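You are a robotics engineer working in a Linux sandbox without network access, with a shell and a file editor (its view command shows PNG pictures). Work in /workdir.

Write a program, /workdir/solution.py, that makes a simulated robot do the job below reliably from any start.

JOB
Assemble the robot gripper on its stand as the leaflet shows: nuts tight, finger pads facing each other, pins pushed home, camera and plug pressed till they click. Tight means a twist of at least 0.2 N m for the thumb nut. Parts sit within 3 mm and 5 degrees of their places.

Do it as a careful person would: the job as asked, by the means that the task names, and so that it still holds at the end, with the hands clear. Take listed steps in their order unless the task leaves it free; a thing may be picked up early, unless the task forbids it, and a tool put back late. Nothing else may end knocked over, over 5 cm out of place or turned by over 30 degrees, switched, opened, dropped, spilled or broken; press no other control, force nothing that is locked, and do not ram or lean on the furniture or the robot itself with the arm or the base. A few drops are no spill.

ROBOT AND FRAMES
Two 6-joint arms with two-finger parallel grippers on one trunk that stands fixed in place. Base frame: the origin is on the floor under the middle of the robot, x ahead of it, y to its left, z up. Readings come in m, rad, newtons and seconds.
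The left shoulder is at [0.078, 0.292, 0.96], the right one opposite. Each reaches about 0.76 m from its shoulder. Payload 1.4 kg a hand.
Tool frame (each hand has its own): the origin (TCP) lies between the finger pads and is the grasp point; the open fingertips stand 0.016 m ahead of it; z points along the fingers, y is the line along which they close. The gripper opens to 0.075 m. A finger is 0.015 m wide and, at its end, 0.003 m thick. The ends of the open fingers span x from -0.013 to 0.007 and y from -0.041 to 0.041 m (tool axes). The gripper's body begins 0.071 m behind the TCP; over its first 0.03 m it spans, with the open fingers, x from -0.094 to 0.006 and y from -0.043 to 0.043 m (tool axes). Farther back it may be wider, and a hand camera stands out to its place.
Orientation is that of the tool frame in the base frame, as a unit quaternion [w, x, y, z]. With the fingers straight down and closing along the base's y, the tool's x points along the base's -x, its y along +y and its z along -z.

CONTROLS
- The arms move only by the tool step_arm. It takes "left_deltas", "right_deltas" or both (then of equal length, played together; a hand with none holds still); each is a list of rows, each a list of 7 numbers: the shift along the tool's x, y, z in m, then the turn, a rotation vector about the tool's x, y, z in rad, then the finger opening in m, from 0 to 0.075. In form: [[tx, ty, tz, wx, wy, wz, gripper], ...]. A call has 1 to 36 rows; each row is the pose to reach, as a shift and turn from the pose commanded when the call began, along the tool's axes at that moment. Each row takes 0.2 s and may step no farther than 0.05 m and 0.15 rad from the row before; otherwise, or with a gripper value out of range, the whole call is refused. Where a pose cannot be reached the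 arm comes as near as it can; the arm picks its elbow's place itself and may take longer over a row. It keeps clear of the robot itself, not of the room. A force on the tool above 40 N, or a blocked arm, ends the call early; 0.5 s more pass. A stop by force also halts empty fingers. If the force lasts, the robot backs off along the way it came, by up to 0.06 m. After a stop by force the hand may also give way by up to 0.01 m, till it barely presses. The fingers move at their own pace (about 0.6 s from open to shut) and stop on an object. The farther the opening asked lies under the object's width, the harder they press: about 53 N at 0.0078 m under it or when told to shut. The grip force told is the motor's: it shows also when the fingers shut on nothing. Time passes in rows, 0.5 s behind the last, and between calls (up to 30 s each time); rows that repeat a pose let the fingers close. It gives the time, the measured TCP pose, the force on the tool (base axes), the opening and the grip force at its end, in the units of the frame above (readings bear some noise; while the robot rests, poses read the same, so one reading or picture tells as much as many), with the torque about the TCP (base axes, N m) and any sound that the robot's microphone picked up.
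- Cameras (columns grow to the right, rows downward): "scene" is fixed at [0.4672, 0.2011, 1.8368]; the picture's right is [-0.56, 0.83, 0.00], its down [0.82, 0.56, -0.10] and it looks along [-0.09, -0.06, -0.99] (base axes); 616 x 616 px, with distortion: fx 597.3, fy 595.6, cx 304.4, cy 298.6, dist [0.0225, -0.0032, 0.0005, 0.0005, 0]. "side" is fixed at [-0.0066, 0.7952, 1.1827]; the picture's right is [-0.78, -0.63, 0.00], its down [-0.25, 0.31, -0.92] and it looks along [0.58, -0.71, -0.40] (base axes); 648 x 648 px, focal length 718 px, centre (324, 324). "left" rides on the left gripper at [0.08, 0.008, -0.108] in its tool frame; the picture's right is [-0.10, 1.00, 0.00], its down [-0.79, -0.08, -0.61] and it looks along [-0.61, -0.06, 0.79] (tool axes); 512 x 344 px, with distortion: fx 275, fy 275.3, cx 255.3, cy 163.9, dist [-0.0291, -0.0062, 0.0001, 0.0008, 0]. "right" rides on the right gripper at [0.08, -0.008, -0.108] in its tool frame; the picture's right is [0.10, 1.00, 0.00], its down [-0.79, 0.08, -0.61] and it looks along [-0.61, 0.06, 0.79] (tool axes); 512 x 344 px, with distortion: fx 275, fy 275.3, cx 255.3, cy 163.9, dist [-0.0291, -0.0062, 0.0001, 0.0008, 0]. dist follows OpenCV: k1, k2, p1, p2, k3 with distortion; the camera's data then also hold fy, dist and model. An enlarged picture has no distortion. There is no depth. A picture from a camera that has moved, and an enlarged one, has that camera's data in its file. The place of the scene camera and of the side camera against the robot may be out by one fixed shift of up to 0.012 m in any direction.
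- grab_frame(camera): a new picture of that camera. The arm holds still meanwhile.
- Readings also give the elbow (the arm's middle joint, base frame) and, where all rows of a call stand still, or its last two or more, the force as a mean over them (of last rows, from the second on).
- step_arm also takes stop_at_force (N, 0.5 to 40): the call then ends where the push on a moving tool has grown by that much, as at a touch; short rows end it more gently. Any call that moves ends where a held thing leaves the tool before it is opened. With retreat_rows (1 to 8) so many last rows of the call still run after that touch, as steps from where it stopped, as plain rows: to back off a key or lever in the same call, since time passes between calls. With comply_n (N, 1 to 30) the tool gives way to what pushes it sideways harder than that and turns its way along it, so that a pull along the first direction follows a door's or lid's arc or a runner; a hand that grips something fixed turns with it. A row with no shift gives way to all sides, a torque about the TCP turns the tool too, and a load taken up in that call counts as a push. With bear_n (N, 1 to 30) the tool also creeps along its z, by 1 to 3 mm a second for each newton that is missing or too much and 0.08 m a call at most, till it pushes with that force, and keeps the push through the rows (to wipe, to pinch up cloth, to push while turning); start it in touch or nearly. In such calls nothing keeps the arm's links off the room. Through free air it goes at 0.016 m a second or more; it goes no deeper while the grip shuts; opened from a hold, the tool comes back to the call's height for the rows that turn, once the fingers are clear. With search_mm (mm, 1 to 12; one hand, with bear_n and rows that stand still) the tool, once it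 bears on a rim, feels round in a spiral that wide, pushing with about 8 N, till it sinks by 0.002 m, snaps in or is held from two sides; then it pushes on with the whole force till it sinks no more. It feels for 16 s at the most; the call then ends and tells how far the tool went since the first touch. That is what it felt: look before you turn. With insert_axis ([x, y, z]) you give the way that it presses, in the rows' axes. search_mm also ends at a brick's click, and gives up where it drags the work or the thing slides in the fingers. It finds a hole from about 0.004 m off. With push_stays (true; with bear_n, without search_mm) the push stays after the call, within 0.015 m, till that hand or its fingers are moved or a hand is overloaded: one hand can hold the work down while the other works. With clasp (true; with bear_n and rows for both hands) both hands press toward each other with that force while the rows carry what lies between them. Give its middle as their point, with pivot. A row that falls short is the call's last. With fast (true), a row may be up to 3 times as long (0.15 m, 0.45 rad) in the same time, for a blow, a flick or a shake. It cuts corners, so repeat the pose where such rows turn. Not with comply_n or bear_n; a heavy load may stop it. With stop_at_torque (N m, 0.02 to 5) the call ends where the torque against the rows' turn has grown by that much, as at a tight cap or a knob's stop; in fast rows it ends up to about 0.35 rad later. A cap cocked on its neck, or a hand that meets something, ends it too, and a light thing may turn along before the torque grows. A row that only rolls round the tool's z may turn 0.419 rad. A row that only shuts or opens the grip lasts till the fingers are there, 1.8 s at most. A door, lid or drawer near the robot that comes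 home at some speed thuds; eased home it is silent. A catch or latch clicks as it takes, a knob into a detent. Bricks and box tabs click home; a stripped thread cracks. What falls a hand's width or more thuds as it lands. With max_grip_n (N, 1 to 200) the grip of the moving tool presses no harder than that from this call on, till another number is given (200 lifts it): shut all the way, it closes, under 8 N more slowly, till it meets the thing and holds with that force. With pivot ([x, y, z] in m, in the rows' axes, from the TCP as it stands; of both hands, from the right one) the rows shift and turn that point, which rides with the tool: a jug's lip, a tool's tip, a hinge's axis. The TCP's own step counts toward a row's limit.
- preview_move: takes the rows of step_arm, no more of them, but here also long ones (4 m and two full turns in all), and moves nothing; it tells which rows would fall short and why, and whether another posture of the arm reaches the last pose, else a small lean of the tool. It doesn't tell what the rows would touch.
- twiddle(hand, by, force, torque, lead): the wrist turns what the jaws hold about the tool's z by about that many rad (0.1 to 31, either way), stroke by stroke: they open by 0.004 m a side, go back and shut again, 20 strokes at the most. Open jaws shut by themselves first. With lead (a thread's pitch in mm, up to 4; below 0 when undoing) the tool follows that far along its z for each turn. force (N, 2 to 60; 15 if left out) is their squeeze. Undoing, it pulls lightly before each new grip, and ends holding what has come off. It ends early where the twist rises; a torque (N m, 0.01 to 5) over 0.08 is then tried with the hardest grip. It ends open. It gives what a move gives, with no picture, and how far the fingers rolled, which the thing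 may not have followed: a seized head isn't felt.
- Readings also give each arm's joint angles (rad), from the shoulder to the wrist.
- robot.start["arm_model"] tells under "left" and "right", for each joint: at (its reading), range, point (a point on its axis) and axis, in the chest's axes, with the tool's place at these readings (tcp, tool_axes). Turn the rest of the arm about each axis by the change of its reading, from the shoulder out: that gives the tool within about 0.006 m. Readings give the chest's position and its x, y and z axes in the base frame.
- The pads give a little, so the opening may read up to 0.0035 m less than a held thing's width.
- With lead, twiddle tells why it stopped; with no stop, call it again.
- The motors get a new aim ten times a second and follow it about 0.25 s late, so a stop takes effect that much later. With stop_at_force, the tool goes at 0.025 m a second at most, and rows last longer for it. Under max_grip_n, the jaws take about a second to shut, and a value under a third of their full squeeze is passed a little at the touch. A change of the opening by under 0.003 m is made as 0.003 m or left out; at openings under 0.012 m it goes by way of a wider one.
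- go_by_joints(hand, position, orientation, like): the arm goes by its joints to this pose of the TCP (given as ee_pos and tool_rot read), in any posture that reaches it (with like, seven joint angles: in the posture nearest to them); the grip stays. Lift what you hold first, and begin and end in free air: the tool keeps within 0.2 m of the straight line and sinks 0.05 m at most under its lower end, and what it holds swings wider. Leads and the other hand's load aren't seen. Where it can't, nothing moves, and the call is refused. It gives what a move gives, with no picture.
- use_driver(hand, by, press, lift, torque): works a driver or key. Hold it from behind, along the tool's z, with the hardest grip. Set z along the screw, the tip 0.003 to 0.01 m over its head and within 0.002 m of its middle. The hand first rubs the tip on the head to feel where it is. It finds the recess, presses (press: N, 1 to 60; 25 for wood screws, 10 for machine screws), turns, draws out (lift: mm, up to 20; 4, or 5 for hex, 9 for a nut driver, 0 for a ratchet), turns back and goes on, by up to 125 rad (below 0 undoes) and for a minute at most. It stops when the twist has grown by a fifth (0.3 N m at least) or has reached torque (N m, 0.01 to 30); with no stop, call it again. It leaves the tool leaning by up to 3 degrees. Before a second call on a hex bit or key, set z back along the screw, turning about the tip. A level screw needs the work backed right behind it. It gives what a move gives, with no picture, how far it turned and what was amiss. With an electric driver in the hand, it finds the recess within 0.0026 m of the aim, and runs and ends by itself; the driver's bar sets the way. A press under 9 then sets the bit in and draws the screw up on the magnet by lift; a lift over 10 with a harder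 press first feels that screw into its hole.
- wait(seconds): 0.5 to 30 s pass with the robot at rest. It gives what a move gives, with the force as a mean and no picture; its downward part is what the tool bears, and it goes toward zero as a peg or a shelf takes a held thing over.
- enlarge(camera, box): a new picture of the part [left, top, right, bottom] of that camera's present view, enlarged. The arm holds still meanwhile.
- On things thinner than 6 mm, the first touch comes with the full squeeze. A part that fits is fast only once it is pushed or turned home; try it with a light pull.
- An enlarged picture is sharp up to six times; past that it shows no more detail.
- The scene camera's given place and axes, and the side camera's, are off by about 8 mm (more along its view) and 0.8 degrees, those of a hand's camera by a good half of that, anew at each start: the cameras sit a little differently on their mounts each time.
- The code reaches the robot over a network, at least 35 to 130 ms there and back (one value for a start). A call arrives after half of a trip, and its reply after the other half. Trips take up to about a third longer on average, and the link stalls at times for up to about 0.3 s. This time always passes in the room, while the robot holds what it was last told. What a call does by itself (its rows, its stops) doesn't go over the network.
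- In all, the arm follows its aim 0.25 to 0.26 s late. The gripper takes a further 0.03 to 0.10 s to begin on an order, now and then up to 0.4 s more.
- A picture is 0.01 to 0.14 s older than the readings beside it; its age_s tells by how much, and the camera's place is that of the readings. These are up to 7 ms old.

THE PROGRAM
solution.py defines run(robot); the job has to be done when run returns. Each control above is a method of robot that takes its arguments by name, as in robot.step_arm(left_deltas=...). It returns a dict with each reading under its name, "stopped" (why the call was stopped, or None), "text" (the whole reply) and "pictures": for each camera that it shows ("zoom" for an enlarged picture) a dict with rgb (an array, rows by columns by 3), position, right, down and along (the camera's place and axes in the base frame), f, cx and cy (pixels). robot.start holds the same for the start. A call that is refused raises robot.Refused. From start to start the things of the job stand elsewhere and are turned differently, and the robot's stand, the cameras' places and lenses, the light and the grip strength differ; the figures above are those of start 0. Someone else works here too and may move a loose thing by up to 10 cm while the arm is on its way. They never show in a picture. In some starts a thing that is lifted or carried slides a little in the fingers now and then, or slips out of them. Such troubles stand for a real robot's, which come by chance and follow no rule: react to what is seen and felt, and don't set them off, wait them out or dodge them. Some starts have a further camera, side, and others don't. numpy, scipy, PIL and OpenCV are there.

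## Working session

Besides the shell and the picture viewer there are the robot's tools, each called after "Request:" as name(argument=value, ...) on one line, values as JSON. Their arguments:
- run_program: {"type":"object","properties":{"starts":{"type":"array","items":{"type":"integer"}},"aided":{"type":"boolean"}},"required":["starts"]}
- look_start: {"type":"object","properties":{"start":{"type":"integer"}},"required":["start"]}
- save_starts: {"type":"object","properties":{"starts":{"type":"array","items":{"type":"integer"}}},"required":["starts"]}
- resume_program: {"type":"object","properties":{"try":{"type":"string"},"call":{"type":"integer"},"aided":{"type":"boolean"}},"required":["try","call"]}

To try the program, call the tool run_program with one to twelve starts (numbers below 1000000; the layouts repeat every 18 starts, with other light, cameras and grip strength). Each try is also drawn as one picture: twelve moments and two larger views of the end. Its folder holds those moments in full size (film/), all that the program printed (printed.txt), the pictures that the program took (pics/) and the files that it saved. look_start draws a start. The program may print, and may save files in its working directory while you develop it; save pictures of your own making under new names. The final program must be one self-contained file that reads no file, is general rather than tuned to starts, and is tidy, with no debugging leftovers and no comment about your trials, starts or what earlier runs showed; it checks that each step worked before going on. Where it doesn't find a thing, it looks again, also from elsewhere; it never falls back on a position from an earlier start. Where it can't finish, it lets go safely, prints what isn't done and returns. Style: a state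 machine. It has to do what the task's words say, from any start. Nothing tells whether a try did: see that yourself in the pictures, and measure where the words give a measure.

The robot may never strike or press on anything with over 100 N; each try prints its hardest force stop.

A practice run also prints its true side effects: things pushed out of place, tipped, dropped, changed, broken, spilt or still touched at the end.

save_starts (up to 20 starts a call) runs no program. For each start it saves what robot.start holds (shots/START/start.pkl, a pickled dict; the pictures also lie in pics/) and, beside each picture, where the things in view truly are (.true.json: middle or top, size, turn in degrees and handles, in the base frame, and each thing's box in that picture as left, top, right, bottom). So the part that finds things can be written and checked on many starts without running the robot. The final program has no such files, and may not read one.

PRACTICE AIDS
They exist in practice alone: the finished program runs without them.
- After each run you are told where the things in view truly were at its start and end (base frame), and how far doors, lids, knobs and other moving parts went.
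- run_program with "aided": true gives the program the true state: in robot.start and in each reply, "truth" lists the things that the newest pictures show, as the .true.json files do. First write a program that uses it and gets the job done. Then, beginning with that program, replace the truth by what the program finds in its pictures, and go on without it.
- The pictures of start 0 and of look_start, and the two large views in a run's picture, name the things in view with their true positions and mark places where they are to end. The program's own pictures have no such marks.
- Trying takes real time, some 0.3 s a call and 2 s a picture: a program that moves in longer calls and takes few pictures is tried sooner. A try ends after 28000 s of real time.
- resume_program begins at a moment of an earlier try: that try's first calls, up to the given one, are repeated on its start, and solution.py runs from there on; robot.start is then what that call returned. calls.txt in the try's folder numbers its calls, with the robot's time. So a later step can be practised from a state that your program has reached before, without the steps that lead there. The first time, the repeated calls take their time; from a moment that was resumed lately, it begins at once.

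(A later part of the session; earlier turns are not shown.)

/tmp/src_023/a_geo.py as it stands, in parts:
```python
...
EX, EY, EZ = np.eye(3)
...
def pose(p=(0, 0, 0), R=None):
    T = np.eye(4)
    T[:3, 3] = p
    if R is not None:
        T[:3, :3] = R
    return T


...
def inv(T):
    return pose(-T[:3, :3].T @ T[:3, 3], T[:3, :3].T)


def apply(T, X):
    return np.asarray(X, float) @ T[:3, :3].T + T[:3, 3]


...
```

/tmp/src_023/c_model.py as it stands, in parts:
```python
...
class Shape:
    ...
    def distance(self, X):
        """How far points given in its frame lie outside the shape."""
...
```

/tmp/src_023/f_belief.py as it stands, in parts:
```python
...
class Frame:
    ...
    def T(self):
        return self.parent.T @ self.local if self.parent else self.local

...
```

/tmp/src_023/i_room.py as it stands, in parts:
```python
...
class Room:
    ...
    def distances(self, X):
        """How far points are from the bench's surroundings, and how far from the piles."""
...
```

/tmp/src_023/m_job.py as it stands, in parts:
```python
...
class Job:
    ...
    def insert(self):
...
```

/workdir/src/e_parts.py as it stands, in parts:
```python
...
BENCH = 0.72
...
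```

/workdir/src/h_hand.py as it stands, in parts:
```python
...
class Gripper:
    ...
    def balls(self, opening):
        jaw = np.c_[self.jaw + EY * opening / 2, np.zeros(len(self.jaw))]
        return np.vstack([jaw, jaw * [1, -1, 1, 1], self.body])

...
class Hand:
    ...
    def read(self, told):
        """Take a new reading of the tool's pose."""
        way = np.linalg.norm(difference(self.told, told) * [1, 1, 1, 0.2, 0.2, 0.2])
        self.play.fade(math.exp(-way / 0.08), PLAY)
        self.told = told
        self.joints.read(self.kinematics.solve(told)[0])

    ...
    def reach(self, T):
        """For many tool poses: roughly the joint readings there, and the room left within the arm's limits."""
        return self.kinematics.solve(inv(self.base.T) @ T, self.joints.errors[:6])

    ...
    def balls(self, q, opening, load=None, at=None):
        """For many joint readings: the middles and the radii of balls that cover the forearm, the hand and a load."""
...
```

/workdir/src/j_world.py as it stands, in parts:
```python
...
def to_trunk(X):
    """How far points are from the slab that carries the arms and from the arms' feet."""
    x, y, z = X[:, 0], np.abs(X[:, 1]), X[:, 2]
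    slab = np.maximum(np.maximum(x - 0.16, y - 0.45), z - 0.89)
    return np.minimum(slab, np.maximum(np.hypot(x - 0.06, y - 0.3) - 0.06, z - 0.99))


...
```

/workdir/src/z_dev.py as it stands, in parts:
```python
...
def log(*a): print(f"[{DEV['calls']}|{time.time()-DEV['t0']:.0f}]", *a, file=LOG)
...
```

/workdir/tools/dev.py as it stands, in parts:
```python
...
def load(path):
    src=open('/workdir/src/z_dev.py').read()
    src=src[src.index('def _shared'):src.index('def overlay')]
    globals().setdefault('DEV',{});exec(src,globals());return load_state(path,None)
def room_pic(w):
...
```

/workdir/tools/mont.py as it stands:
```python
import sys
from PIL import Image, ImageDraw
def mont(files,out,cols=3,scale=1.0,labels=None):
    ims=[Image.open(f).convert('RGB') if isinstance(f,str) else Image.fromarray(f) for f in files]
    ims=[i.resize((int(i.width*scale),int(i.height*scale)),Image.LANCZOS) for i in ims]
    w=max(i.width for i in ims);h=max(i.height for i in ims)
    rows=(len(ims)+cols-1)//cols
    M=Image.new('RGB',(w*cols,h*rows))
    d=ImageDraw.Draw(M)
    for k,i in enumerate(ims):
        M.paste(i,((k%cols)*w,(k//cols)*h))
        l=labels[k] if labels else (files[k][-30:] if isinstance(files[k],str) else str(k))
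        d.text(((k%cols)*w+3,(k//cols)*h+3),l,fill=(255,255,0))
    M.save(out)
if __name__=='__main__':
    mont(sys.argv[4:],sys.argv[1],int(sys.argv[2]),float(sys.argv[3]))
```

Request:
run_program(starts=[20,22,23,24,25,26,27])

```text
start 20: the program did not end by itself; ended at 36 s after 82 calls; force stops 0; side effects: none; picture: runs/035_start20/film.png
truly, at the start (base frame, m): spacer plate middle [0.364, 0.095, 0.726], turned 73.0 degrees; camera bracket middle [0.386, -0.244, 0.725], turned -86.0 degrees; gripper body middle [0.457, 0.095, 0.753], turned -85.0 degrees; padded finger middle [0.556, -0.079, 0.754], turned 114.0 degrees; lock pin middle [0.492, -0.224, 0.727], turned -93.0 degrees; padded finger middle [0.404, 0.221, 0.754], turned 11.0 degrees; lock pin middle [0.518, -0.277, 0.727], turned -71.0 degrees; thumb nut middle [0.348, -0.073, 0.733], turned 34.0 degrees; thumb nut middle [0.366, -0.139, 0.733], turned 160.0 degrees; wrist camera middle [0.41, -0.045, 0.736], turned -174.0 degrees; link plug middle [0.41, -0.389, 0.727], turned -44.0 degrees; shock cradle middle [0.39, -0.455, 0.74], turned -90.0 degrees; pop shield middle [0.5, -0.509, 0.812], turned -90.0 degrees; battery middle [0.5, -0.443, 0.749], turned -90.0 degrees; stem middle [0.38, -0.535, 0.744], turned -90.0 degrees; leaflet middle [0.658, -0.198, 0.867], turned -91.0 degrees
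truly, at the end (base frame, m): spacer plate middle [0.364, 0.095, 0.726], turned 73.0 degrees; camera bracket middle [0.386, -0.244, 0.725], turned -86.0 degrees; gripper body middle [0.457, 0.095, 0.753], turned -85.0 degrees; padded finger middle [0.556, -0.079, 0.754], turned 114.0 degrees; lock pin middle [0.492, -0.224, 0.727], turned -93.0 degrees; padded finger middle [0.404, 0.221, 0.754], turned 11.0 degrees; lock pin middle [0.518, -0.277, 0.727], turned -71.0 degrees; thumb nut middle [0.348, -0.073, 0.733], turned 34.0 degrees; thumb nut middle [0.366, -0.139, 0.733], turned 160.0 degrees; wrist camera middle [0.41, -0.045, 0.736], turned -174.0 degrees; link plug middle [0.41, -0.389, 0.727], turned -44.0 degrees; leaflet middle [0.658, -0.198, 0.867], turned -91.0 degrees; shock cradle middle [0.39, -0.455, 0.74], turned -90.0 degrees; stem middle [0.38, -0.535, 0.744], turned -90.0 degrees; pop shield middle [0.5, -0.509, 0.812], turned -90.0 degrees; battery middle [0.5, -0.443, 0.749], turned -90.0 degrees

start 22: the program ran to its end; ended at 1318 s after 1420 calls; force stops 0; side effects: grip plug is still touched; picture: runs/035_start22/film.png
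truly, at the start (base frame, m): spacer plate middle [0.36, 0.291, 0.726], turned -82.0 degrees; camera bracket middle [0.396, -0.036, 0.725], turned 177.0 degrees; gripper body middle [0.45, 0.307, 0.753], turned -88.0 degrees; padded finger middle [0.566, 0.274, 0.754], turned -41.0 degrees; lock pin middle [0.533, -0.021, 0.727], turned -105.0 degrees; padded finger middle [0.5, 0.321, 0.754], turned 83.0 degrees; lock pin middle [0.532, -0.077, 0.727], turned -96.0 degrees; thumb nut middle [0.474, 0.417, 0.733], turned 119.0 degrees; thumb nut middle [0.386, 0.12, 0.733], turned -118.0 degrees; wrist camera middle [0.536, 0.169, 0.736], turned 127.0 degrees; link plug middle [0.546, 0.025, 0.727], turned 1.0 degrees; water bottle middle [0.48, 0.7, 0.95], turned -90.0 degrees; shock cradle middle [0.39, -0.255, 0.74], turned -90.0 degrees; battery middle [0.5, -0.243, 0.749], turned -90.0 degrees; pop shield middle [0.5, -0.309, 0.812], turned -90.0 degrees; stem middle [0.38, -0.335, 0.744], turned -90.0 degrees
truly, at the end (base frame, m): spacer plate middle [0.485, 0.11, 0.768], turned -90.0 degrees; camera bracket middle [0.458, 0.109, 0.779], turned -90.0 degrees; gripper body middle [0.485, 0.109, 0.817], turned 90.0 degrees; padded finger middle [0.485, 0.094, 0.864], turned 90.0 degrees; lock pin middle [0.474, 0.093, 0.84], turned -90.0 degrees; padded finger middle [0.485, 0.125, 0.864], turned -91.0 degrees; lock pin middle [0.473, 0.127, 0.84], turned -90.0 degrees; thumb nut middle [0.485, 0.167, 0.805], turned -4.0 degrees; thumb nut middle [0.485, 0.053, 0.808], turned 68.0 degrees; wrist camera middle [0.429, 0.109, 0.795], turned -90.0 degrees; link plug middle [0.422, 0.098, 0.827], turned -138.0 degrees; leaflet middle [0.674, 0.093, 0.867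], turned -91.0 degrees; stem middle [0.38, -0.335, 0.744], turned -90.0 degrees; battery middle [0.5, -0.243, 0.749], turned -90.0 degrees; shock cradle middle [0.39, -0.255, 0.74], turned -90.0 degrees; pop shield middle [0.5, -0.309, 0.812], turned -90.0 degrees
Not done: the link plug is not fitted.

start 23: the program ran to its end; ended at 1308 s after 1353 calls; force stops 0; side effects: none; picture: runs/035_start23/film.png
truly, at the start (base frame, m): spacer plate middle [0.358, 0.192, 0.726], turned -88.0 degrees; camera bracket middle [0.412, -0.131, 0.725], turned 88.0 degrees; gripper body middle [0.432, 0.345, 0.753], turned -88.0 degrees; padded finger middle [0.397, 0.104, 0.729], turned 124.0 degrees; lock pin middle [0.418, -0.029, 0.727], turned -108.0 degrees; padded finger middle [0.562, 0.145, 0.754], turned 80.0 degrees; lock pin middle [0.549, 0.018, 0.727], turned -108.0 degrees; thumb nut middle [0.406, 0.041, 0.733], turned -100.0 degrees; thumb nut middle [0.546, 0.078, 0.733], turned -144.0 degrees; wrist camera middle [0.439, 0.23, 0.736], turned 156.0 degrees; link plug middle [0.543, -0.168, 0.727], turned -158.0 degrees; shock cradle middle [0.39, -0.255, 0.74], turned -90.0 degrees; pop shield middle [0.5, -0.309, 0.812], turned -90.0 degrees; battery middle [0.5, -0.243, 0.749], turned -90.0 degrees; stem middle [0.38, -0.335, 0.744], turned -90.0 degrees; leaflet middle [0.662, 0.15, 0.867], turned -89.0 degrees
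truly, at the end (base frame, m): spacer plate middle [0.485, 0.11, 0.768], turned -90.0 degrees; camera bracket middle [0.458, 0.11, 0.779], turned -90.0 degrees; gripper body middle [0.485, 0.11, 0.817], turned -90.0 degrees; padded finger middle [0.485, 0.126, 0.864], turned -90.0 degrees; lock pin middle [0.474, 0.093, 0.84], turned -90.0 degrees; padded finger middle [0.485, 0.095, 0.864], turned 90.0 degrees; lock pin middle [0.473, 0.127, 0.84], turned -90.0 degrees; thumb nut middle [0.485, 0.053, 0.805], turned -51.0 degrees; thumb nut middle [0.485, 0.167, 0.805], turned 168.0 degrees; wrist camera middle [0.429, 0.11, 0.795], turned -90.0 degrees; link plug middle [0.429, 0.095, 0.818], turned 178.0 degrees; stem middle [0.38, -0.335, 0.744], turned -90.0 degrees; shock cradle middle [0.39, -0.255, 0.74], turned -90.0 degrees; pop shield middle [0.5, -0.309, 0.812], turned -90.0 degrees; microphone body middle [0.385, -0.645, 0.755], turned -90.0 degrees; cast foot middle [0.459, -0.44, 0.735], turned -90.0 degrees

start 24: the program ran to its end; ended at 1263 s after 1379 calls; force stops 0; side effects: none; picture: runs/035_start24/film.png
truly, at the start (base frame, m): spacer plate middle [0.424, 0.075, 0.726], turned -91.0 degrees; camera bracket middle [0.405, -0.233, 0.725], turned 102.0 degrees; gripper body middle [0.497, 0.226, 0.753], turned 15.0 degrees; padded finger middle [0.482, -0.002, 0.754], turned -29.0 degrees; lock pin middle [0.523, -0.236, 0.727], turned -97.0 degrees; padded finger middle [0.563, -0.154, 0.754], turned 76.0 degrees; lock pin middle [0.547, -0.297, 0.727], turned -93.0 degrees; thumb nut middle [0.487, 0.087, 0.733], turned -68.0 degrees; thumb nut middle [0.398, -0.09, 0.733], turned 10.0 degrees; wrist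 camera middle [0.352, 0.096, 0.736], turned 93.0 degrees; link plug middle [0.686, -0.353, 0.727], turned 53.0 degrees; shock cradle middle [0.39, -0.455, 0.74], turned -90.0 degrees; battery middle [0.5, -0.443, 0.749], turned -90.0 degrees; pop shield middle [0.5, -0.509, 0.812], turned -90.0 degrees; leaflet middle [0.672, -0.042, 0.867], turned -90.0 degrees; stem middle [0.38, -0.535, 0.744], turned -90.0 degrees
truly, at the end (base frame, m): spacer plate middle [0.485, -0.09, 0.768], turned -90.0 degrees; camera bracket middle [0.458, -0.09, 0.779], turned -90.0 degrees; gripper body middle [0.485, -0.09, 0.817], turned 90.0 degrees; padded finger middle [0.485, -0.075, 0.864], turned -90.0 degrees; lock pin middle [0.474, -0.107, 0.84], turned -90.0 degrees; padded finger middle [0.485, -0.106, 0.864], turned 90.0 degrees; lock pin middle [0.474, -0.073, 0.84], turned -90.0 degrees; thumb nut middle [0.485, -0.033, 0.805], turned -131.0 degrees; thumb nut middle [0.485, -0.147, 0.805], turned 68.0 degrees; wrist camera middle [0.429, -0.09, 0.795], turned -90.0 degrees; link plug middle [0.686, -0.353, 0.727], turned 53.0 degrees; bottle cap middle [0.48, 0.5, 1.048], turned -90.0 degrees; water bottle middle [0.48, 0.5, 0.95], turned -90.0 degrees; shock cradle middle [0.39, -0.455, 0.74], turned -90.0 degrees; stem middle [0.38, -0.535, 0.744], turned -90.0 degrees; pop shield middle [0.5, -0.509, 0.812], turned -90.0 degrees
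Not done: the link plug is not fitted.

start 25: the program ran to its end; ended at 1193 s after 1403 calls; force stops 0; side effects: none; picture: runs/035_start25/film.png
truly, at the start (base frame, m): spacer plate middle [0.416, 0.179, 0.726], turned -89.0 degrees; camera bracket middle [0.448, -0.153, 0.725], turned -92.0 degrees; gripper body middle [0.509, 0.214, 0.753], turned -81.0 degrees; padded finger middle [0.527, 0.376, 0.754], turned -29.0 degrees; lock pin middle [0.447, -0.009, 0.727], turned -112.0 degrees; padded finger middle [0.503, -0.044, 0.754], turned 31.0 degrees; lock pin middle [0.543, -0.108, 0.727], turned -75.0 degrees; thumb nut middle [0.471, 0.109, 0.733], turned 163.0 degrees; thumb nut middle [0.616, -0.003, 0.733], turned -75.0 degrees; wrist camera middle [0.599, 0.079, 0.736], turned 67.0 degrees; link plug middle [0.384, -0.013, 0.727], turned -36.0 degrees; shock cradle middle [0.44, -0.305, 0.74], turned -90.0 degrees; stem middle [0.43, -0.385, 0.744], turned -90.0 degrees; pop shield middle [0.55, -0.359, 0.812], turned -90.0 degrees; battery middle [0.55, -0.293, 0.749], turned -90.0 degrees; leaflet middle [0.719, 0.06, 0.867], turned -90.0 degrees
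truly, at the end (base frame, m): spacer plate middle [0.535, 0.06, 0.768], turned -90.0 degrees; camera bracket middle [0.508, 0.06, 0.779], turned -90.0 degrees; gripper body middle [0.535, 0.06, 0.817], turned -90.0 degrees; padded finger middle [0.535, 0.044, 0.864], turned 90.0 degrees; lock pin middle [0.524, 0.077, 0.84], turned -90.0 degrees; padded finger middle [0.535, 0.075, 0.864], turned -90.0 degrees; lock pin middle [0.524, 0.043, 0.84], turned -90.0 degrees; thumb nut middle [0.535, 0.117, 0.805], turned 136.0 degrees; thumb nut middle [0.535, 0.003, 0.809], turned 38.0 degrees; wrist camera middle [0.479, 0.06, 0.795], turned -90.0 degrees; link plug middle [0.479, 0.045, 0.818], turned 102.0 degrees; stem middle [0.43, -0.385, 0.744], turned -90.0 degrees; shock cradle middle [0.44, -0.305, 0.74], turned -90.0 degrees; pop shield middle [0.55, -0.359, 0.812], turned -90.0 degrees

start 26: the program ran to its end; ended at 513 s after 499 calls; force stops 1, the hardest at 60 N; side effects: none; picture: runs/035_start26/film.png
truly, at the start (base frame, m): spacer plate middle [0.362, 0.294, 0.726], turned 92.0 degrees; camera bracket middle [0.383, -0.097, 0.725], turned -95.0 degrees; gripper body middle [0.634, 0.39, 0.753], turned 14.0 degrees; padded finger middle [0.461, 0.309, 0.754], turned 50.0 degrees; lock pin middle [0.561, -0.031, 0.727], turned -109.0 degrees; padded finger middle [0.559, 0.081, 0.754], turned -107.0 degrees; lock pin middle [0.49, -0.049, 0.727], turned -95.0 degrees; thumb nut middle [0.381, 0.024, 0.733], turned 177.0 degrees; thumb nut middle [0.454, 0.227, 0.733], turned 86.0 degrees; wrist camera middle [0.558, 0.165, 0.736], turned -156.0 degrees; link plug middle [0.54, -0.187, 0.727], turned -83.0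 degrees; stem middle [0.38, -0.335, 0.744], turned -90.0 degrees; pop shield middle [0.5, -0.309, 0.812], turned -90.0 degrees; cast foot middle [0.458, -0.44, 0.735], turned -90.0 degrees; shock cradle middle [0.39, -0.255, 0.74], turned -90.0 degrees; microphone body middle [0.385, -0.645, 0.755], turned -90.0 degrees
truly, at the end (base frame, m): spacer plate middle [0.485, 0.11, 0.768], turned 90.0 degrees; camera bracket middle [0.458, 0.11, 0.779], turned -90.0 degrees; gripper body middle [0.485, 0.11, 0.817], turned -90.0 degrees; padded finger middle [0.461, 0.309, 0.754], turned 50.0 degrees; lock pin middle [0.561, -0.031, 0.727], turned -109.0 degrees; padded finger middle [0.559, 0.081, 0.754], turned -107.0 degrees; lock pin middle [0.49, -0.049, 0.727], turned -95.0 degrees; thumb nut middle [0.485, 0.053, 0.805], turned 169.0 degrees; thumb nut middle [0.485, 0.167, 0.811], turned 57.0 degrees; wrist camera middle [0.348, 0.069, 0.736], turned -150.0 degrees; link plug middle [0.54, -0.187, 0.727], turned -83.0 degrees; leaflet middle [0.676, 0.111, 0.867], turned -92.0 degrees; stem middle [0.38, -0.335, 0.744], turned -90.0 degrees; shock cradle middle [0.39, -0.255, 0.74], turned -90.0 degrees; pop shield middle [0.5, -0.309, 0.812], turned -90.0 degrees; cast foot middle [0.458, -0.44, 0.735], turned -90.0 degrees
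Not done: the thumb nut is not fitted.
Not done: the padded finger is not fitted.
Not done: the padded finger is not fitted.
Not done: the lock pin is not fitted.
Not done: the lock pin is not fitted.
Not done: the wrist camera is not fitted.
Not done: the link plug is not fitted.

start 27: the program ran to its end; ended at 1285 s after 1262 calls; force stops 0; side effects: none; picture: runs/035_start27/film.png
truly, at the start (base frame, m): spacer plate middle [0.56, 0.106, 0.726], turned -131.0 degrees; camera bracket middle [0.303, -0.209, 0.725], turned 47.0 degrees; gripper body middle [0.612, 0.041, 0.753], turned -134.0 degrees; padded finger middle [0.448, -0.028, 0.754], turned 76.0 degrees; lock pin middle [0.432, -0.256, 0.727], turned -155.0 degrees; padded finger middle [0.517, -0.153, 0.76], turned 45.0 degrees; lock pin middle [0.409, -0.171, 0.727], turned -150.0 degrees; thumb nut middle [0.402, -0.053, 0.733], turned -106.0 degrees; thumb nut middle [0.559, -0.076, 0.733], turned 96.0 degrees; wrist camera middle [0.721, 0.109, 0.736], turned 55.0 degrees; link plug middle [0.465, -0.226, 0.727], turned -70.0 degrees; pop shield middle [0.206, -0.431, 0.812], turned -135.0 degrees; battery middle [0.252, -0.384, 0.749], turned -135.0 degrees; shock cradle middle [0.166, -0.315, 0.74], turned -135.0 degrees; leaflet middle [0.614, -0.254, 0.867], turned -137.0 degrees; leaflet middle [0.232, -0.642, 0.867], turned -135.0 degrees
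truly, at the end (base frame, m): spacer plate middle [0.492, -0.124, 0.768], turned -135.0 degrees; camera bracket middle [0.472, -0.105, 0.779], turned -135.0 degrees; gripper body middle [0.492, -0.124, 0.817], turned -135.0 degrees; padded finger middle [0.481, -0.135, 0.864], turned 45.0 degrees; lock pin middle [0.432, -0.256, 0.727], turned -155.0 degrees; padded finger middle [0.517, -0.153, 0.76], turned 45.0 degrees; lock pin middle [0.409, -0.171, 0.727], turned -150.0 degrees; thumb nut middle [0.451, -0.164, 0.805], turned -60.0 degrees; thumb nut middle [0.532, -0.083, 0.805], turned 162.0 degrees; wrist camera middle [0.721, 0.109, 0.736], turned 55.0 degrees; link plug middle [0.437, 0.039, 0.728], turned 149.0 degrees; pop shield middle [0.206, -0.431, 0.812], turned -135.0 degrees; battery middle [0.252, -0.384, 0.749], turned -135.0 degrees; shock cradle middle [0.166, -0.315, 0.74], turned -135.0 degrees; leaflet middle [0.232, -0.642, 0.867], turned -135.0 degrees; cast foot middle [0.084, -0.494, 0.735], turned -135.0 degrees
Not done: the padded finger is not fitted.
Not done: the lock pin is not fitted.
Not done: the lock pin is not fitted.
Not done: the wrist camera is not fitted.
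Not done: the link plug is not fitted.
```

```bash
cd /workdir; awk 'NR%5==1' mon.txt | head -20; python3 tools/st.py 035; cat runs/035_start20/printed.txt | tail -5
```

```text
17:24:03 382 3602 0.04 28280 python3.13 13912 process_api  5100 bash 
17:29:22 3420 564 2.94 562428 python3.13 561720 python3.13 559884 python3.13 
17:34:22 3417 567 0.84 567876 python3.13 565944 python3.13 565368 python3.13 
17:39:22 2891 1092 0.37 567876 python3.13 565368 python3.13 523160 python3.13 
17:44:22 2886 1098 0.38 567876 python3.13 565372 python3.13 523160 python3.13 
17:49:22 2902 1082 0.60 567876 python3.13 565408 python3.13 523160 python3.13 
17:54:22 375 3609 0.10 26120 python3.13 14956 process_api 13960 python3.13 
035_start20 SURVEY 

035_start22 SURVEY FIND184 | 201 pin r8~ | 251 came l24~ | 317 plug l12~ | 354 plat l2 p1 z1.2 | 398 brac l2 p1 z0.4 | 442 body l0 p1 z0.6 | 510 nut l3 p1 s35 z0.8 | 804 nut r4 p1 s6 z5.9 REGRIP s4 z5.7 REGRIP s2 z5.2 REGRIP s2 !something holds the hand back RECOVER z4.9 REGRIP s2 !something holds the hand back RECOVER z4.4 REGRIP s1 !something holds the hand back RECOVER z3.9 REGRIP s4 z3.9 | 1178 fing l0 p1 z-0.1 | 1231 fing l4~ | 1263 fing r0 p2 z0.0 | 1314 pin l3 p1 z1.5 | 1375 pin r3 p1 z0.8 | 1443 came l4 | 1452 came r7~ | 1486 came r1 p1 "snap z0.1 | 1545 plug l5 !something holds the hand back RECOVER !something holds the hand back RECOVER !something holds the hand back RECOVER !something holds the hand back RECOVER !something holds the hand back RECOVER !something holds the hand back RECOVER 

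035_start23 SURVEY | 189 nut l6~ | 239 pin l9~ | 289 came l15~ | 344 plat l2 p1 z1.1 | 388 brac l6 !something holds the hand back RECOVER | 407 brac l7 !something holds the hand back RECOVER | 429 brac r8~ | 461 brac l2 p1 z0.3 | 504 body l0 p1 z1.5 | 576 nut l2 p1 s32 z1.2 | 802 nut r4 p5 !something holds the hand back RECOVER z6.4 REGRIP s32 z0.7 | 1069 fing l1 p2 z-0.9 | 1117 fing l5 BACK_OFF | 1135 fing l6~ FIND1152 | 1187 fing l6~ | 1212 fing l0 p1 z-0.3 | 1264 pin l3 p1 z1.3 | 1324 pin l3 p1 z1.0 | 1380 came l6~ | 1405 came r1 p4 "snap z0.3 | 1501 plug r15~ | 1521 plug l4 p3 "snap z-0.6 FINISH1608 

035_start24 SURVEY | 186 fing r4~ | 224 plat r2 p1 z0.7 | 264 brac r2 BACK_OFF FIND284 | 304 brac r2 !the camera bracket has left the hand RECOVER FIND332 | 343 brac r2 p1 z0.1 | 386 body l2 !something holds the hand back RECOVER | 413 body r4 p1 z0.4 | 484 nut l3 p1 s31 z0.5 | 719 nut r4 p17 s25 z0.4 | 984 fing r0 p1 z-0.4 | 1025 fing r1 p1 z0.1 | 1077 pin r3 p32 WITHDRAW PUT_BACK | 1275 pin r4 p1 z0.8 | 1323 pin r3 p1 z0.8 | 1380 came r10~ | 1407 came l6~ | 1435 came l1 p1 "snap z0.1 FINISH1569 

035_start25 SURVEY | 181 came l11~ | 223 plat l2 !the spacer plate has left the hand RECOVER FIND245 | 260 plat l2 p1 z1.1 | 299 brac r8~ | 335 brac l2 p1 z0.5 | 391 body l0 p1 z1.7 | 466 nut l3 p1 s29 z1.1 | 710 nut r4 !something holds the hand back RECOVER | 734 nut r7 p1 s5 z6.2 REGRIP s2 z6.3 REGRIP s7 z5.4 REGRIP s2 z5.3 REGRIP s2 z5.2 REGRIP s2 z5.0 | 945 fing l0 p1 z-0.4 | 1008 fing l6~ | 1037 fing l1 !something holds the hand back RECOVER p9 z-0.1 | 1182 pin l3 p1 z0.6 | 1234 pin r3 p1 z1.6 | 1293 came r6~ | 1323 came r1 p1 "snap z-0.1 | 1394 plug r4 | 1400 plug r4 !something holds the hand back RECOVER | 1411 plug r5 | 1419 plug r3 | 1424 plug r4 p1 z3.7 REGRIP "snap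 z-0.8 FINISH1526 

035_start26 SURVEY FIND181 | 219 came l11~ | 265 plat l2 p1 z1.2 | 314 brac l2 p1 z0.6 | 363 body l0 p1 z1.2 | 423 nut l1 p1 s27 z1.5 | 671 nut l2 p1 !the thumb nut has left the hand RECOVER !the arm could not follow RECOVER !the arm could not follow RECOVER !the arm could not follow RECOVER !the arm could not follow RECOVER !the arm could not follow RECOVER !the arm could not follow RECOVER !the arm could not follow RECOVER !the arm could not follow RECOVER 

035_start27 SURVEY FIND184 | 210 nut r11~ PUT_BACK FIND255 | 308 nut r17~ FIND355 | 400 plug r9~ | 436 plat r8 p1 z0.7 | 474 brac r2 p1 z0.8 | 513 body l0 p1 z0.7 | 595 nut r2 p1 s33 z0.3 | 806 nut l11 p1 s35 !the thumb nut has left the hand RECOVER z3.2 REGRIP s16 z0.2 | 1163 fing r0 p1 z-0.2 FIND1216 FIND1349 FINISH1475 
```

```bash
cd /workdir && cat > tools/lg.sh <<'EOF'
#!/bin/bash
# lg.sh RUN_start t0 t1 [regex] : log lines
d=/workdir/runs/$(printf %03d $((10#${1%%_*})))_start${1##*_}
awk -F'[][|]' -v t=$2 -v e=$3 '/^\[/ && $3>=t && $3<=e' $d/log.txt | grep -E "${4:-.}" | sed -E 's/  */ /g; s/\[ /[/g; s/ \]/]/g; s/^\[([0-9]*)\|([0-9]*)\]/\1|\2/; s/ sup / /; s/ like / /; s/ shown / /; s/ M \[[^]]*\]//' | cut -c1-${W:-140}
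EOF
chmod +x tools/lg.sh; for s in 22 23 24 25; do grep -n "MISHAP" runs/035_start$s/log.txt | cut -d']' -f1 | tr '\n' ' '; echo; done; tools/lg.sh 35_23 388 407 "mv|servo|MISHAP|STATE"
```

```text
1039:[719|997 1106:[761|1054 1170:[804|1108 1944:[1300|1584 1983:[1324|1607 2022:[1348|1630 2061:[1372|1655 2099:[1396|1679 2138:[1420|1709 
409:[338|401 441:[360|420 989:[687|851 
345:[282|322 489:[374|404 
200:[185|235 775:[531|727 1385:[934|1070 1913:[1277|1406 
325|388 STATE take
326|392 mv l 24 [-196.5 -86.5 6.8 0.1 2.5 -162.8 66.] F [6.4, -5.7, -1.0] o 66.3 0.1 
331|396 mv l 3 [0.6 2.9 57.7 -0.3 -0. 0.2 66.] F [1.1, -1.5, 0.2] o 66.3 0.2 
332|396 servo [-0.7 -0.8 -0.9 -0. 0.1 -0.2]
333|397 mv l 2 [-4.4 -2.6 13.5 -0. 0.2 -0.5 66.] F [1.4, -1.3, 3.8] o 66.3 0.0 
334|397 servo [-0.5 -0.8 8.6 -0.1 0.1 -0.1]
335|398 mv l 1 [1. -1.9 3.8 0.2 0.2 0.1 66.] F [-6.2, 4.9, 5.2] o 66.3 0.7 
336|399 mv l 1 [-1.1 1.8 4.6 -0.3 -0.1 0. 66.] F [-1.4, 1.4, 5.6] o 66.3 0.2 
337|400 mv l 1 [2.4 1.4 3.5 0.3 -0.6 0.3 66.] F [0.9, 2.4, 6.6] o 66.3 0.3 
338|401 mv l 1 [-0.1 -0. 3. 0.1 -0.2 -0.1 66.] F [-2.0, 3.7, 9.7] o 66.3 0.6 
338|401 MISHAP something holds the hand back
338|401 STATE recover
339|402 mv l 5 [-1.6 -4.9 -74.5 0. 1.1 0.1 66.] F [0.3, 0.0, -1.6] o 66.3 0.0 
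339|402 STATE choose
347|407 STATE take
```

```bash
cd /workdir && tools/lg.sh 35_23 384 400 "fit#|PLAN|examine"; tools/lg.sh 35_23 405 421 "mv|servo|MISHAP|PLAN|brac"; echo; tools/lg.sh 35_24 386 405 "mv|servo|MISHAP|PLAN"; echo; tools/lg.sh 35_25 222 236 "mv|servo|MISHAP|PLAN";  cat tools/ov.py
```

```text
320|384 fit#192 scene tray4 0.67 0.79 832 sur 1 z5.2 d [-0. -0. -0. -0. -0.1 0.1] sd 0.3 0.1
321|384 fit#193 scene camera5 0.67 0.84 189 sur 2 z5.9 d [-0.5 0. 0.5 -0.1 0.2 -0.3] sd 0.9 0.7
322|385 fit#194 scene pin6 0.60 0.93 138 sur 0 z5.9 d [-0. -0. -0. 0. 0. 0.1] sd 0.4 0.4
323|386 fit#195 scene pin7 0.67 0.95 147 sur 1 z5.9 d [0.2 -0. 0. -0.1 -0.2 0.1] sd 0.6 0.7
323|386 fit#196 scene nut10 0.73 0.97 179 sur 0 z5.9 d [-0. -0. -0.1 -0. -0.1 0.1] sd 0.5 2.8
324|387 fit#197 scene plug11 0.41 0.68 108 sur 1 z5.9 d [0.1 -0. -0. -0. -0. -0.] sd 0.5 0.8
325|388 fit#198 scene finger12 0.53 1.00 294 sur 0 z5.9 d [-0. -0. 0. -0. 0. 0.] sd 0.3 0.2
325|388 PLAN camera bracket left 6.3 True take [0. -0.004 -1.] leave [-0. -0. -1.] [0.491 0.107 0.774]
327|393 fit#199 left jaws 0.92 0.00 258 sur 0 z1.0 d [-0. 0. 0. 0. 0. -0.] sd 0.2 0.2
328|394 fit#200 left pin6 0.79 0.96 136 sur 0 z5.9 d [0.8 0.6 -0.3 -0. -0. 0.2] sd 1.0 0.5
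329|394 fit#201 left nut10 0.79 1.00 104 sur 1 z4.9 d [0. -0.1 0.4 -0.1 0. 0.3] sd 0.7 2.5
330|395 examine camera bracket 0.82 sur 2 0.83 [-0.1 0. 0.2 0.1 -0.1 0.1]
330|395 fit#202 left bracket1 0.82 1.00 404 sur 2 z2.0 d [0. 0.3 0.5 -0. 0.1 -0.1] sd 0.5 0.3
332|396 fit#203 left bracket1 0.75 1.00 428 sur 4 z1.7 d [-0.3 0.2 -0.1 0.1 -0.2 0.1] sd 0.8 0.2
334|397 fit#204 left bracket1 0.75 1.00 426 sur 1 z1.6 d [-0.2 0.1 -0.1 0.1 0. 0.] sd 0.5 0.2
347|407 PLAN camera bracket left 6.6 True take [0.17 0.039 -0.985] leave [-0.174 0.001 -0.985] [0.491 0.107 0.774]
348|412 mv l 36 [42.7 -30. 25. 11.2 5.1 -121.4 74.] F [4.6, -7.3, -1.6] o 74.1 0.2 
352|415 examine camera bracket 0.76 sur 2 0.79 [-0. -0.1 0.1 -0.3 -0. 0.]
352|415 fit#217 left bracket1 0.79 0.95 666 sur 2 z1.5 d [0.1 -0.1 0.3 -0.2 0.1 0.1] sd 0.6 0.3
353|416 mv l 1 [6. -6.8 20.5 0.7 -0.2 -0.7 74.] F [-6.1, 9.7, 1.8] o 74.1 0.0 
354|416 fit#218 left bracket1 0.76 1.00 606 sur 11 z1.5 d [0.7 0.5 -1. -0.2 -0.1 -0.1] sd 0.6 0.2
354|416 servo [-1.1 2.1 -0.8 -0.3 0.1 -0.1]
355|417 mv l 3 [-0.7 2.3 18.5 -0.4 0.2 0. 74.] F [-3.9, 5.2, 1.1] o 74.4 0.8 
356|417 fit#219 left bracket1 0.75 1.00 584 sur 4 z1.5 d [-0.2 0.4 -0.7 -0.2 -0.1 -0.] sd 0.5 0.2
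356|417 servo [-1.8 -0.8 9.8 0.1 0.1 -0.1]
357|418 mv l 1 [-6.2 0.3 6.9 0.2 -0.1 0.2 74.] F [1.7, -3.5, 5.0] o 74.4 0.7 
358|419 mv l 1 [-2.3 0.4 4. -0.1 -0.5 0.4 74.] F [-0.8, 1.2, 5.4] o 74.4 0.6 
359|419 mv l 1 [-0. 0.8 1. -0.4 -0. -0. 74.] F [2.8, -6.2, 5.9] o 74.4 0.8 
360|420 mv l 1 [-2.5 -1.2 6.4 0.3 -0.2 0.2 74.] F [-3.5, 3.1, 7.4] o 74.4 0.9 
360|420 MISHAP something holds the hand back
361|421 mv l 5 [6.9 4.1 -78.3 -0.3 1.3 -0.7 74.] F [1.2, 0.0, -1.4] o 74.1 0.1 

355|386 PLAN gripper body left 2.5 True take [0.713 0.291 -0.638] leave [-0.014 -0.766 -0.643] [0.494 -0.094 0.784]
356|390 mv r 27 [262.2 340.7 -229.7 -14.4 1.5 -164.9 74.5] F [1.1, -1.2, 1.6] o 74.7 0.1 
357|391 mv l 12 [205.5 19.6 -24.1 10.8 9.1 88.9 75.] F [1.7, 1.9, 2.4] o 75.0 0.1 
358|393 mv l 10 [-210. -39.7 230.9 -10.9 -44.6 -11.6 49.] F [-3.1, 2.4, 2.7] o 49.0 0.0 
365|397 mv l 3 [-6.3 5.1 58.6 -1.3 0. -0.4 49.] F [-2.2, 1.3, 1.6] o 49.0 0.0 
366|397 servo [0.4 -3.1 -2.6 0.6 0.2 -0.]
367|397 mv l 1 [-1.1 -6.3 -6.8 1.2 -0. -0.2 49.] F [0.8, -0.1, -1.2] o 49.0 0.1 
368|398 servo [1.2 0.4 -1. -0.2 -0. 0.2]
369|399 mv l 7 [2.9 3.6 55.7 -0.6 0.2 0.3 49.] F [-3.4, 0.1, 6.9] o 49.0 0.7 
370|400 servo [23.7 9.1 6.2 -0.9 3.6 1.4]
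371|401 mv l 2 [22.5 9.8 6.6 -1.1 3.5 1.1 49.] F [0.7, 0.1, 8.5] o 49.0 0.1 
372|402 mv l 2 [16.9 4. -3.4 -0.4 2.4 1.9 49.] F [0.5, 1.5, 10.1] o 49.0 0.0 
373|403 mv l 2 [8.8 1.8 -0. 0.2 1.2 0.5 49.] F [-0.7, 1.6, 11.2] o 49.0 0.1 
374|404 mv l 2 [7.7 1.1 0.2 0.2 1. 0.4 49.] F [0.9, 2.2, 10.8] o 49.0 0.1 
374|404 MISHAP something holds the hand back
375|405 mv l 7 [-54.1 -16.2 -54.1 2. -10.6 -5.3 49.] F [4.0, -1.7, -3.7] o 49.0 0.0 

173|223 PLAN spacer plate left 2.0 True take [0.011 -0.169 -0.986] leave [0.002 -0.173 -0.985] [0.558 0.047 0.762]
174|227 mv l 25 [77.8 9.5 -82.7 34.1 1.7 175.6 74.] F [-2.7, 0.2, -0.7] o 75.0 0.1 
178|230 mv l 3 [2.8 4.6 60.1 -0.9 0.5 0.1 74.] F [0.3, 0.4, 1.5] o 75.0 0.1 
179|231 servo [1.3 0.8 -0.1 -0. -0.2 0.1]
180|231 mv l 3 [0.4 1.7 21. -0. -0.5 0.1 74.] F [-0.5, 1.9, 0.1] o 75.0 0.0 
181|232 servo [-0.3 -0.9 3.2 0.1 0.2 0.1]
182|233 mv l 1 [-2.2 -2.6 1.5 0.3 0.5 -0.1 74.] F [2.3, -1.6, -0.4] o 75.0 0.0 
183|233 servo [-0.1 -0.2 -0.4 0.1 -0.1 -0.1]
184|234 mv l 3 [0. 0. 0. 0. 0. 0. 0.] F [-0.54, 0.01, 0.81] o 43.3 59.4 
185|235 mv l 5 [7. -3.8 -39.4 0.5 0.1 0.2 0.] F [0.0, -0.2, -0.2] o 0.0 45.3 STOP stopped in row 5 (left hand): the held thing left the tool
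185|235 MISHAP the spacer plate has left the hand
186|236 mv l 3 [0. 0. 0. 0. 0. 0. 0.] F [-0.06, 0.21, 0.36] o 0.0 45.8 
import sys,glob
sys.path.insert(0,'/workdir/tools')
from mont import mont
r,_,s=sys.argv[1].partition("_");d=sorted(glob.glob(f"/workdir/runs/{int(r):03d}_start{s or chr(42)}"))[0]
fs=[glob.glob(f'{d}/ov/{int(n):04d}_*')[0] for n in sys.argv[4:]]
mont(fs,'/workdir/v/a.png',int(sys.argv[2]),float(sys.argv[3]),[f.split('/')[-1][:-4] for f in fs])
```

```bash
cd /workdir && grep -n "fit#" runs/035_start24/log.txt | awk -F'[][|]' '$3>=393 && $3<=401' | cut -c1-110; python3 tools/ov.py 35_23 2 1 202 204 217 219; cp v/a.png v/b.png
```

```text
471:[360|394]   fit#250 left jaws sup 0.82 like 0.00 shown 258 sur 1 z1.7 d [-0.   0.1 -0.1  0.1 -0.   0.1] sd
472:[361|394]   fit#251 left tray3 sup 0.81 like 0.56 shown 620 sur 1 z2.0 d [-0.5  1.8 -0.3  0.2 -0.   0.1] s
473:[362|395]   fit#252 left nut8 sup 0.55 like 0.92 shown 211 sur 9 z3.9 d [-1.2 -0.4  0.4  0.1  0.1 -1. ] sd
475:[364|396]   fit#253 left body1 sup 0.80 like 0.94 shown 602 sur 0 z1.8 d [ 0.3  0.1  0.3  0.  -0.1  0. ] s
477:[366|397]   fit#254 left body1 sup 0.76 like 0.93 shown 394 sur 1 z1.8 d [ 0.1 -0.3  1.  -0.1 -0.2 -0.2] s
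480:[368|398]   fit#255 left body1 sup 0.76 like 0.93 shown 428 sur 4 z1.9 d [ 0.1 -0.5  0.6 -0.  -0.2 -0.2] s
483:[370|400]   fit#256 left body1 sup 0.58 like 0.96 shown 204 sur 10 z1.6 d [ 0.8 -0.5 -1.3  0.2 -0.  -0. ] 
```

View /workdir/v/b.png

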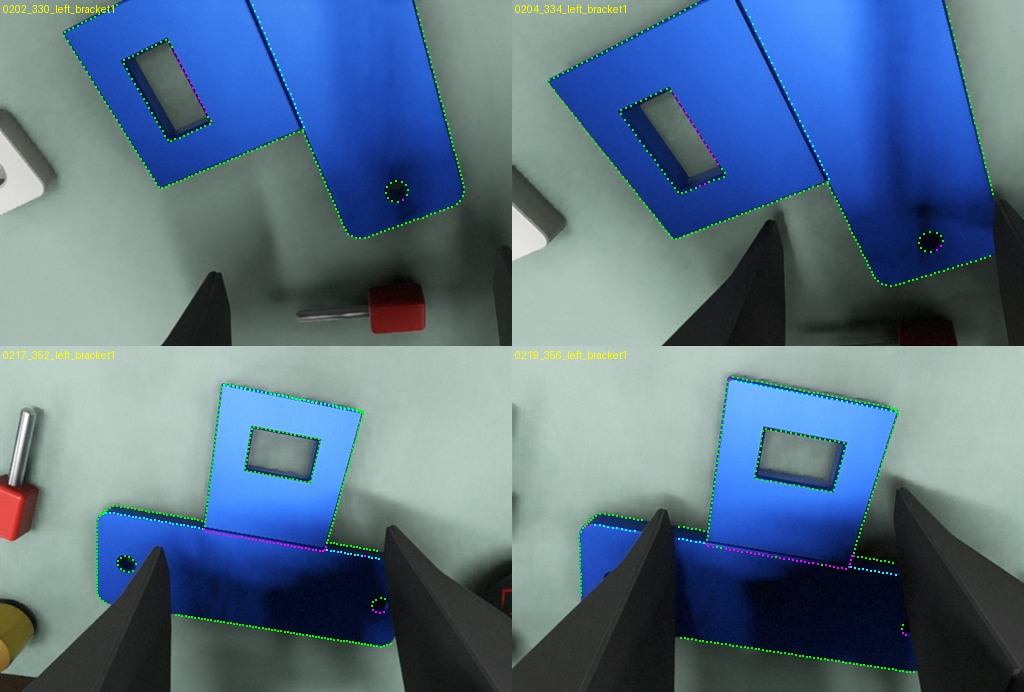

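```bash
cd /workdir && ls runs/035_start24/ck_* | xargs -n1 basename | tr '\n' ' '; cat > /tmp/t.py <<'EOF'
import sys; sys.path.insert(0,'/workdir/tools')
def log(*a): pass
exec(open('/workdir/tools/dev.py').read())
f=sorted(glob.glob('/workdir/runs/035_start24/ck_*'),key=lambda f:abs(int(f.split('ck_')[1].split('_')[0])-375))[0]
job=load(f);w=job.world;p=job.plan
for t in w.things: print(t.kind.name,t.middle,round(t.trust,2))
h=p.hand;T=p.thing.T@p.skew@p.grasp
for s in (0,.01,.02,.03):
    P=np.array([T@pose(-EZ*s)]);X,r=h.balls(h.reach(P)[0],.049,at=P);X=X[0]
    print(s,sorted([(round((t.shape.distance(apply(inv(t.T),X))-r).min()*1e3,1),t.kind.name) for t in w.things])[:3],(X[:,2]-r).min()-BENCH,X[(X[:,2]-r).argmin()])
cv2.imwrite('/workdir/v/b.png',room_pic(w)[...,::-1])
EOF
python3 /tmp/t.py; python3 tools/ov.py 35_24 2 1 254 256
```

```text
ck_1033_choose.pkl ck_1095_choose.pkl ck_1166_choose.pkl ck_1201_choose.pkl ck_1233_choose.pkl ck_128_choose.pkl ck_1297_choose.pkl ck_1305_choose.pkl ck_1311_choose.pkl ck_1317_choose.pkl ck_1321_choose.pkl ck_1327_choose.pkl ck_1333_choose.pkl ck_1337_choose.pkl ck_1343_choose.pkl ck_1349_choose.pkl ck_1353_choose.pkl ck_1359_choose.pkl ck_1365_choose.pkl ck_1369_choose.pkl ck_1375_choose.pkl ck_1379_end.pkl ck_167_choose.pkl ck_214_choose.pkl ck_230_choose.pkl ck_254_choose.pkl ck_284_choose.pkl ck_300_choose.pkl ck_348_choose.pkl ck_375_choose.pkl ck_423_choose.pkl ck_541_choose.pkl ck_721_choose.pkl ck_774_choose.pkl ck_832_choose.pkl stand [ 0.494 -0.094  0.762] 4.12
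gripper body [0.509 0.224 0.753] 2.27
spacer plate [ 0.494 -0.094  0.768] 6.9
tray [0.546 0.106 0.726] 1.19
wrist camera [0.364 0.095 0.736] 1.76
lock pin [ 0.529 -0.241  0.727] 3.16
lock pin [ 0.552 -0.302  0.727] 1.34
holder [ 0.515 -0.34   0.726] 0.59
thumb nut [0.499 0.083 0.733] 1.11
thumb nut [ 0.407 -0.092  0.733] 1.29
link plug [ 0.691 -0.36   0.727] 1.03
padded finger [0.364 0.022 0.754] 2.3
padded finger [ 0.572 -0.159  0.754] 0.84
camera bracket [ 0.467 -0.094  0.779] 5.23
0 [(np.float64(-0.6), 'gripper body'), (np.float64(15.9), 'tray'), (np.float64(23.4), 'wrist camera')] 0.021486238642897337 [0.368 0.165 0.765]
0.01 [(np.float64(-0.7), 'gripper body'), (np.float64(22.3), 'tray'), (np.float64(23.5), 'wrist camera')] 0.027887272149036524 [0.361 0.163 0.772]
0.02 [(np.float64(-0.7), 'gripper body'), (np.float64(24.6), 'wrist camera'), (np.float64(30.4), 'tray')] 0.03428830565517571 [0.354 0.16  0.778]
0.03 [(np.float64(-0.6), 'gripper body'), (np.float64(26.7), 'wrist camera'), (np.float64(39.2), 'tray')] 0.0406893391613149 [0.347 0.157 0.785]
```

View /workdir/v/a.png

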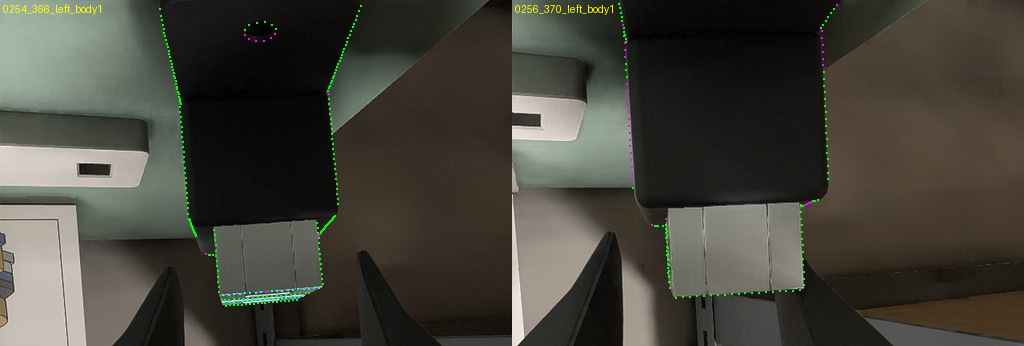

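```bash
cd /workdir && cat >> /tmp/t.py <<'EOF'
print('----')
for s in (0,.02,.04):
    P=np.array([T@pose(-EZ*s)]);X,r=h.balls(h.reach(P)[0],.049,at=P);X=X[0]
    a,b=w.room.distances(X)
    for n,d in (('room',a-r),('pile',b-r),('trunk',to_trunk(X)-r)): print(n,round(d.min()*1e3,1),X[d.argmin()],d.argmin()-len(X),end='; ')
    print()
print(T, h.mount)
EOF
python3 /tmp/t.py | sed -n '/----/,$p'; ls runs/035_start24/film | head -20
```

```text
----
room 2.3 [0.245 0.242 1.17 ] -8; pile 148.0 [0.245 0.242 1.17 ] -8; trunk 108.9 [0.319 0.217 1.04 ] -5; 
room 11.3 [0.254 0.233 1.138] -7; pile 148.0 [0.229 0.242 1.18 ] -8; trunk 97.7 [0.254 0.233 1.138] -7; 
room 11.8 [0.239 0.232 1.148] -7; pile 148.0 [0.213 0.243 1.19 ] -8; trunk 106.4 [0.316 0.201 1.022] -4; 
[[-0.592 -0.382  0.71   0.507]
 [-0.244  0.924  0.294  0.223]
 [-0.768  0.    -0.64   0.758]
 [ 0.     0.     0.     1.   ]] [[-0.098 -0.787 -0.609  0.08 ]
 [ 0.995 -0.077 -0.06   0.008]
 [ 0.    -0.612  0.791 -0.108]
 [ 0.     0.     0.     1.   ]]
00_0s.png
01_33s.png
02_88s.png
03_127s.png
04_192s.png
05_272s.png
06_441s.png
07_610s.png
08_755s.png
09_886s.png
10_1089s.png
11_1263s.png
```

View /workdir/v/b.png

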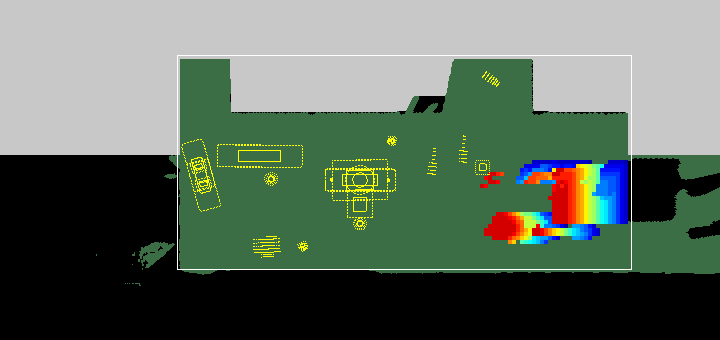

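```bash
cd /workdir && W=175 tools/lg.sh 35_25 734 810 "at |STOP|MISHAP|PLAN|seat" | head -40; tools/lg.sh 35_25 466 530 "at range|PLAN|at stroke"; for s in 22 23 24 26 27; do tools/lg.sh 35_$s 0 2000 "at range" | tr '\n' ';'; echo; done
```

```text
538|734 PLAN thumb nut right 6.9 True take [0.306 0.564 -0.767] leave [0.316 0.56 -0.766] [0.559 -0.01 0.792]
582|763 at peck [0. 0.] [0.246 -0.57] [0.5 -0.5 5.7 -0.1 -0. 0.1]
583|764 at ease [0.1 0.4 7. 0.1 0.2 -0.2]
583|764 at range -28.647889756541158 42.971834634811735
586|768 at back [-2.2 4.2 1.7 1. 0.1 43.4]
587|770 at stroke 72 False [1.6 -3.1 -7.5 -1.8 -1.4 -28.5]
591|773 at back [2.3 -3.4 -2.3 -0.9 -0.5 42.7]
592|774 mv r 12 [-2.8 6.8 3.7 45.7 -1.6 54.7 0.] {'stop_at_torque': 0.3} F [-2.3, 0.2, 0.4] o 24.8 60.0 STOP stopped in row 5 (right hand): the torque grew by the amount asked
592|774 at stroke 5 True [4.6 -1.1 -4.8 -0.9 -1.8 37.8]
593|776 at back [0.9 -4.6 -2. -0.7 0.9 42.6]
594|778 at stroke 72 False [0.9 -4.4 -3.2 -2.1 -1.3 -29.1]
599|782 at back [0.9 -2.5 -4. -0.9 0. 43.]
600|783 mv r 12 [-11.3 3.8 2.5 45.9 -1.9 55.1 0.] {'stop_at_torque': 0.3} F [9.1, 2.7, 2.0] o 25.1 60.0 STOP stopped in row 4 (right hand): the torque grew by the amount asked
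600|783 at stroke 2 True [1.7 1.7 -5. -0.2 -1.1 40.9]
601|784 at back [-0.3 -3.7 0.9 -0.8 0.2 42.7]
602|785 mv r 12 [-15.1 1.8 -0.1 46.2 -2.3 54.5 0.] {'stop_at_torque': 0.3} F [6.3, 2.1, 1.4] o 24.9 60.1 STOP stopped in row 5 (right hand): the torque grew by the amount aske
602|785 at stroke 4 True [1.1 -1.3 -0.6 -0.8 -0.5 38.7]
611|790 seat [-0.1 -0. 6.2 0. -0.1 0.] 0.22995173142242367
611|793 PLAN regrip right 6.1 [0.316 0.558 -0.768]
629|802 at range -28.647889756541158 42.971834634811735
635|808 at back [1.7 -2.3 0.9 -0.8 -0.1 42.7]
636|809 mv r 12 [-12. 4.2 4.6 45.8 -1.7 54.7 0.] {'stop_at_torque': 0.3} F [8.7, 3.8, 1.2] o 25.1 60.3 STOP stopped in row 5 (right hand): the torque grew by the amount asked;
636|809 at stroke 6 True [4.8 -2.6 -2.4 -1.4 -1.4 36.5]
393|466 PLAN thumb nut left 3.3 True take [0.29 -0.573 -0.767] leave [0.172 -0.619 -0.766] [0.558 0.104 0.792]
429|502 at range -37.242256683503506 40.10704565915762
432|508 at stroke 76 False [1.6 1.7 4.9 0.2 -0.5 -36.3]
434|513 at stroke 77 False [-1.4 -0.4 -1.4 -0.6 0.2 -36.5]
436|517 at stroke 77 False [-2.1 0.7 0.3 -0.3 0.3 -36.3]
438|523 at stroke 77 False [-0.2 5. 3.9 1. 0.1 -36.6]
440|530 at stroke 76 False [-0.6 1.3 0.7 -0.2 0.1 -36.5]
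461|554 at range -31.512678732195273 31.512678732195273;588|843 at range -42.971834634811735 40.10704565915762;636|893 at range -40.10704565915762 40.10704565915762;674|932 at range -40.10704565915762 40.10704565915762;706|967 at range -42.971834634811735 40.10704565915762;748|1029 at range -40.10704565915762 40.10704565915762;795|1092 at range -42.971834634811735 40.10704565915762;838|1144 at range -42.971834634811735 40.10704565915762;
544|608 at range -40.10704565915762 31.512678732195273;681|845 at range -42.971834634811735 48.70141258611997;714|876 at range -34.37746770784939 34.37746770784939;
468|524 at range -37.242256683503506 34.37746770784939;661|814 at range -48.70141258611997 40.10704565915762;
382|450 at range -42.971834634811735 42.971834634811735;489|696 at range -31.512678732195273 45.83662361046586;
588|631 at range -34.37746770784939 34.37746770784939;709|836 at range -31.512678732195273 28.647889756541158;819|1026 at range -34.37746770784939 34.37746770784939;
```

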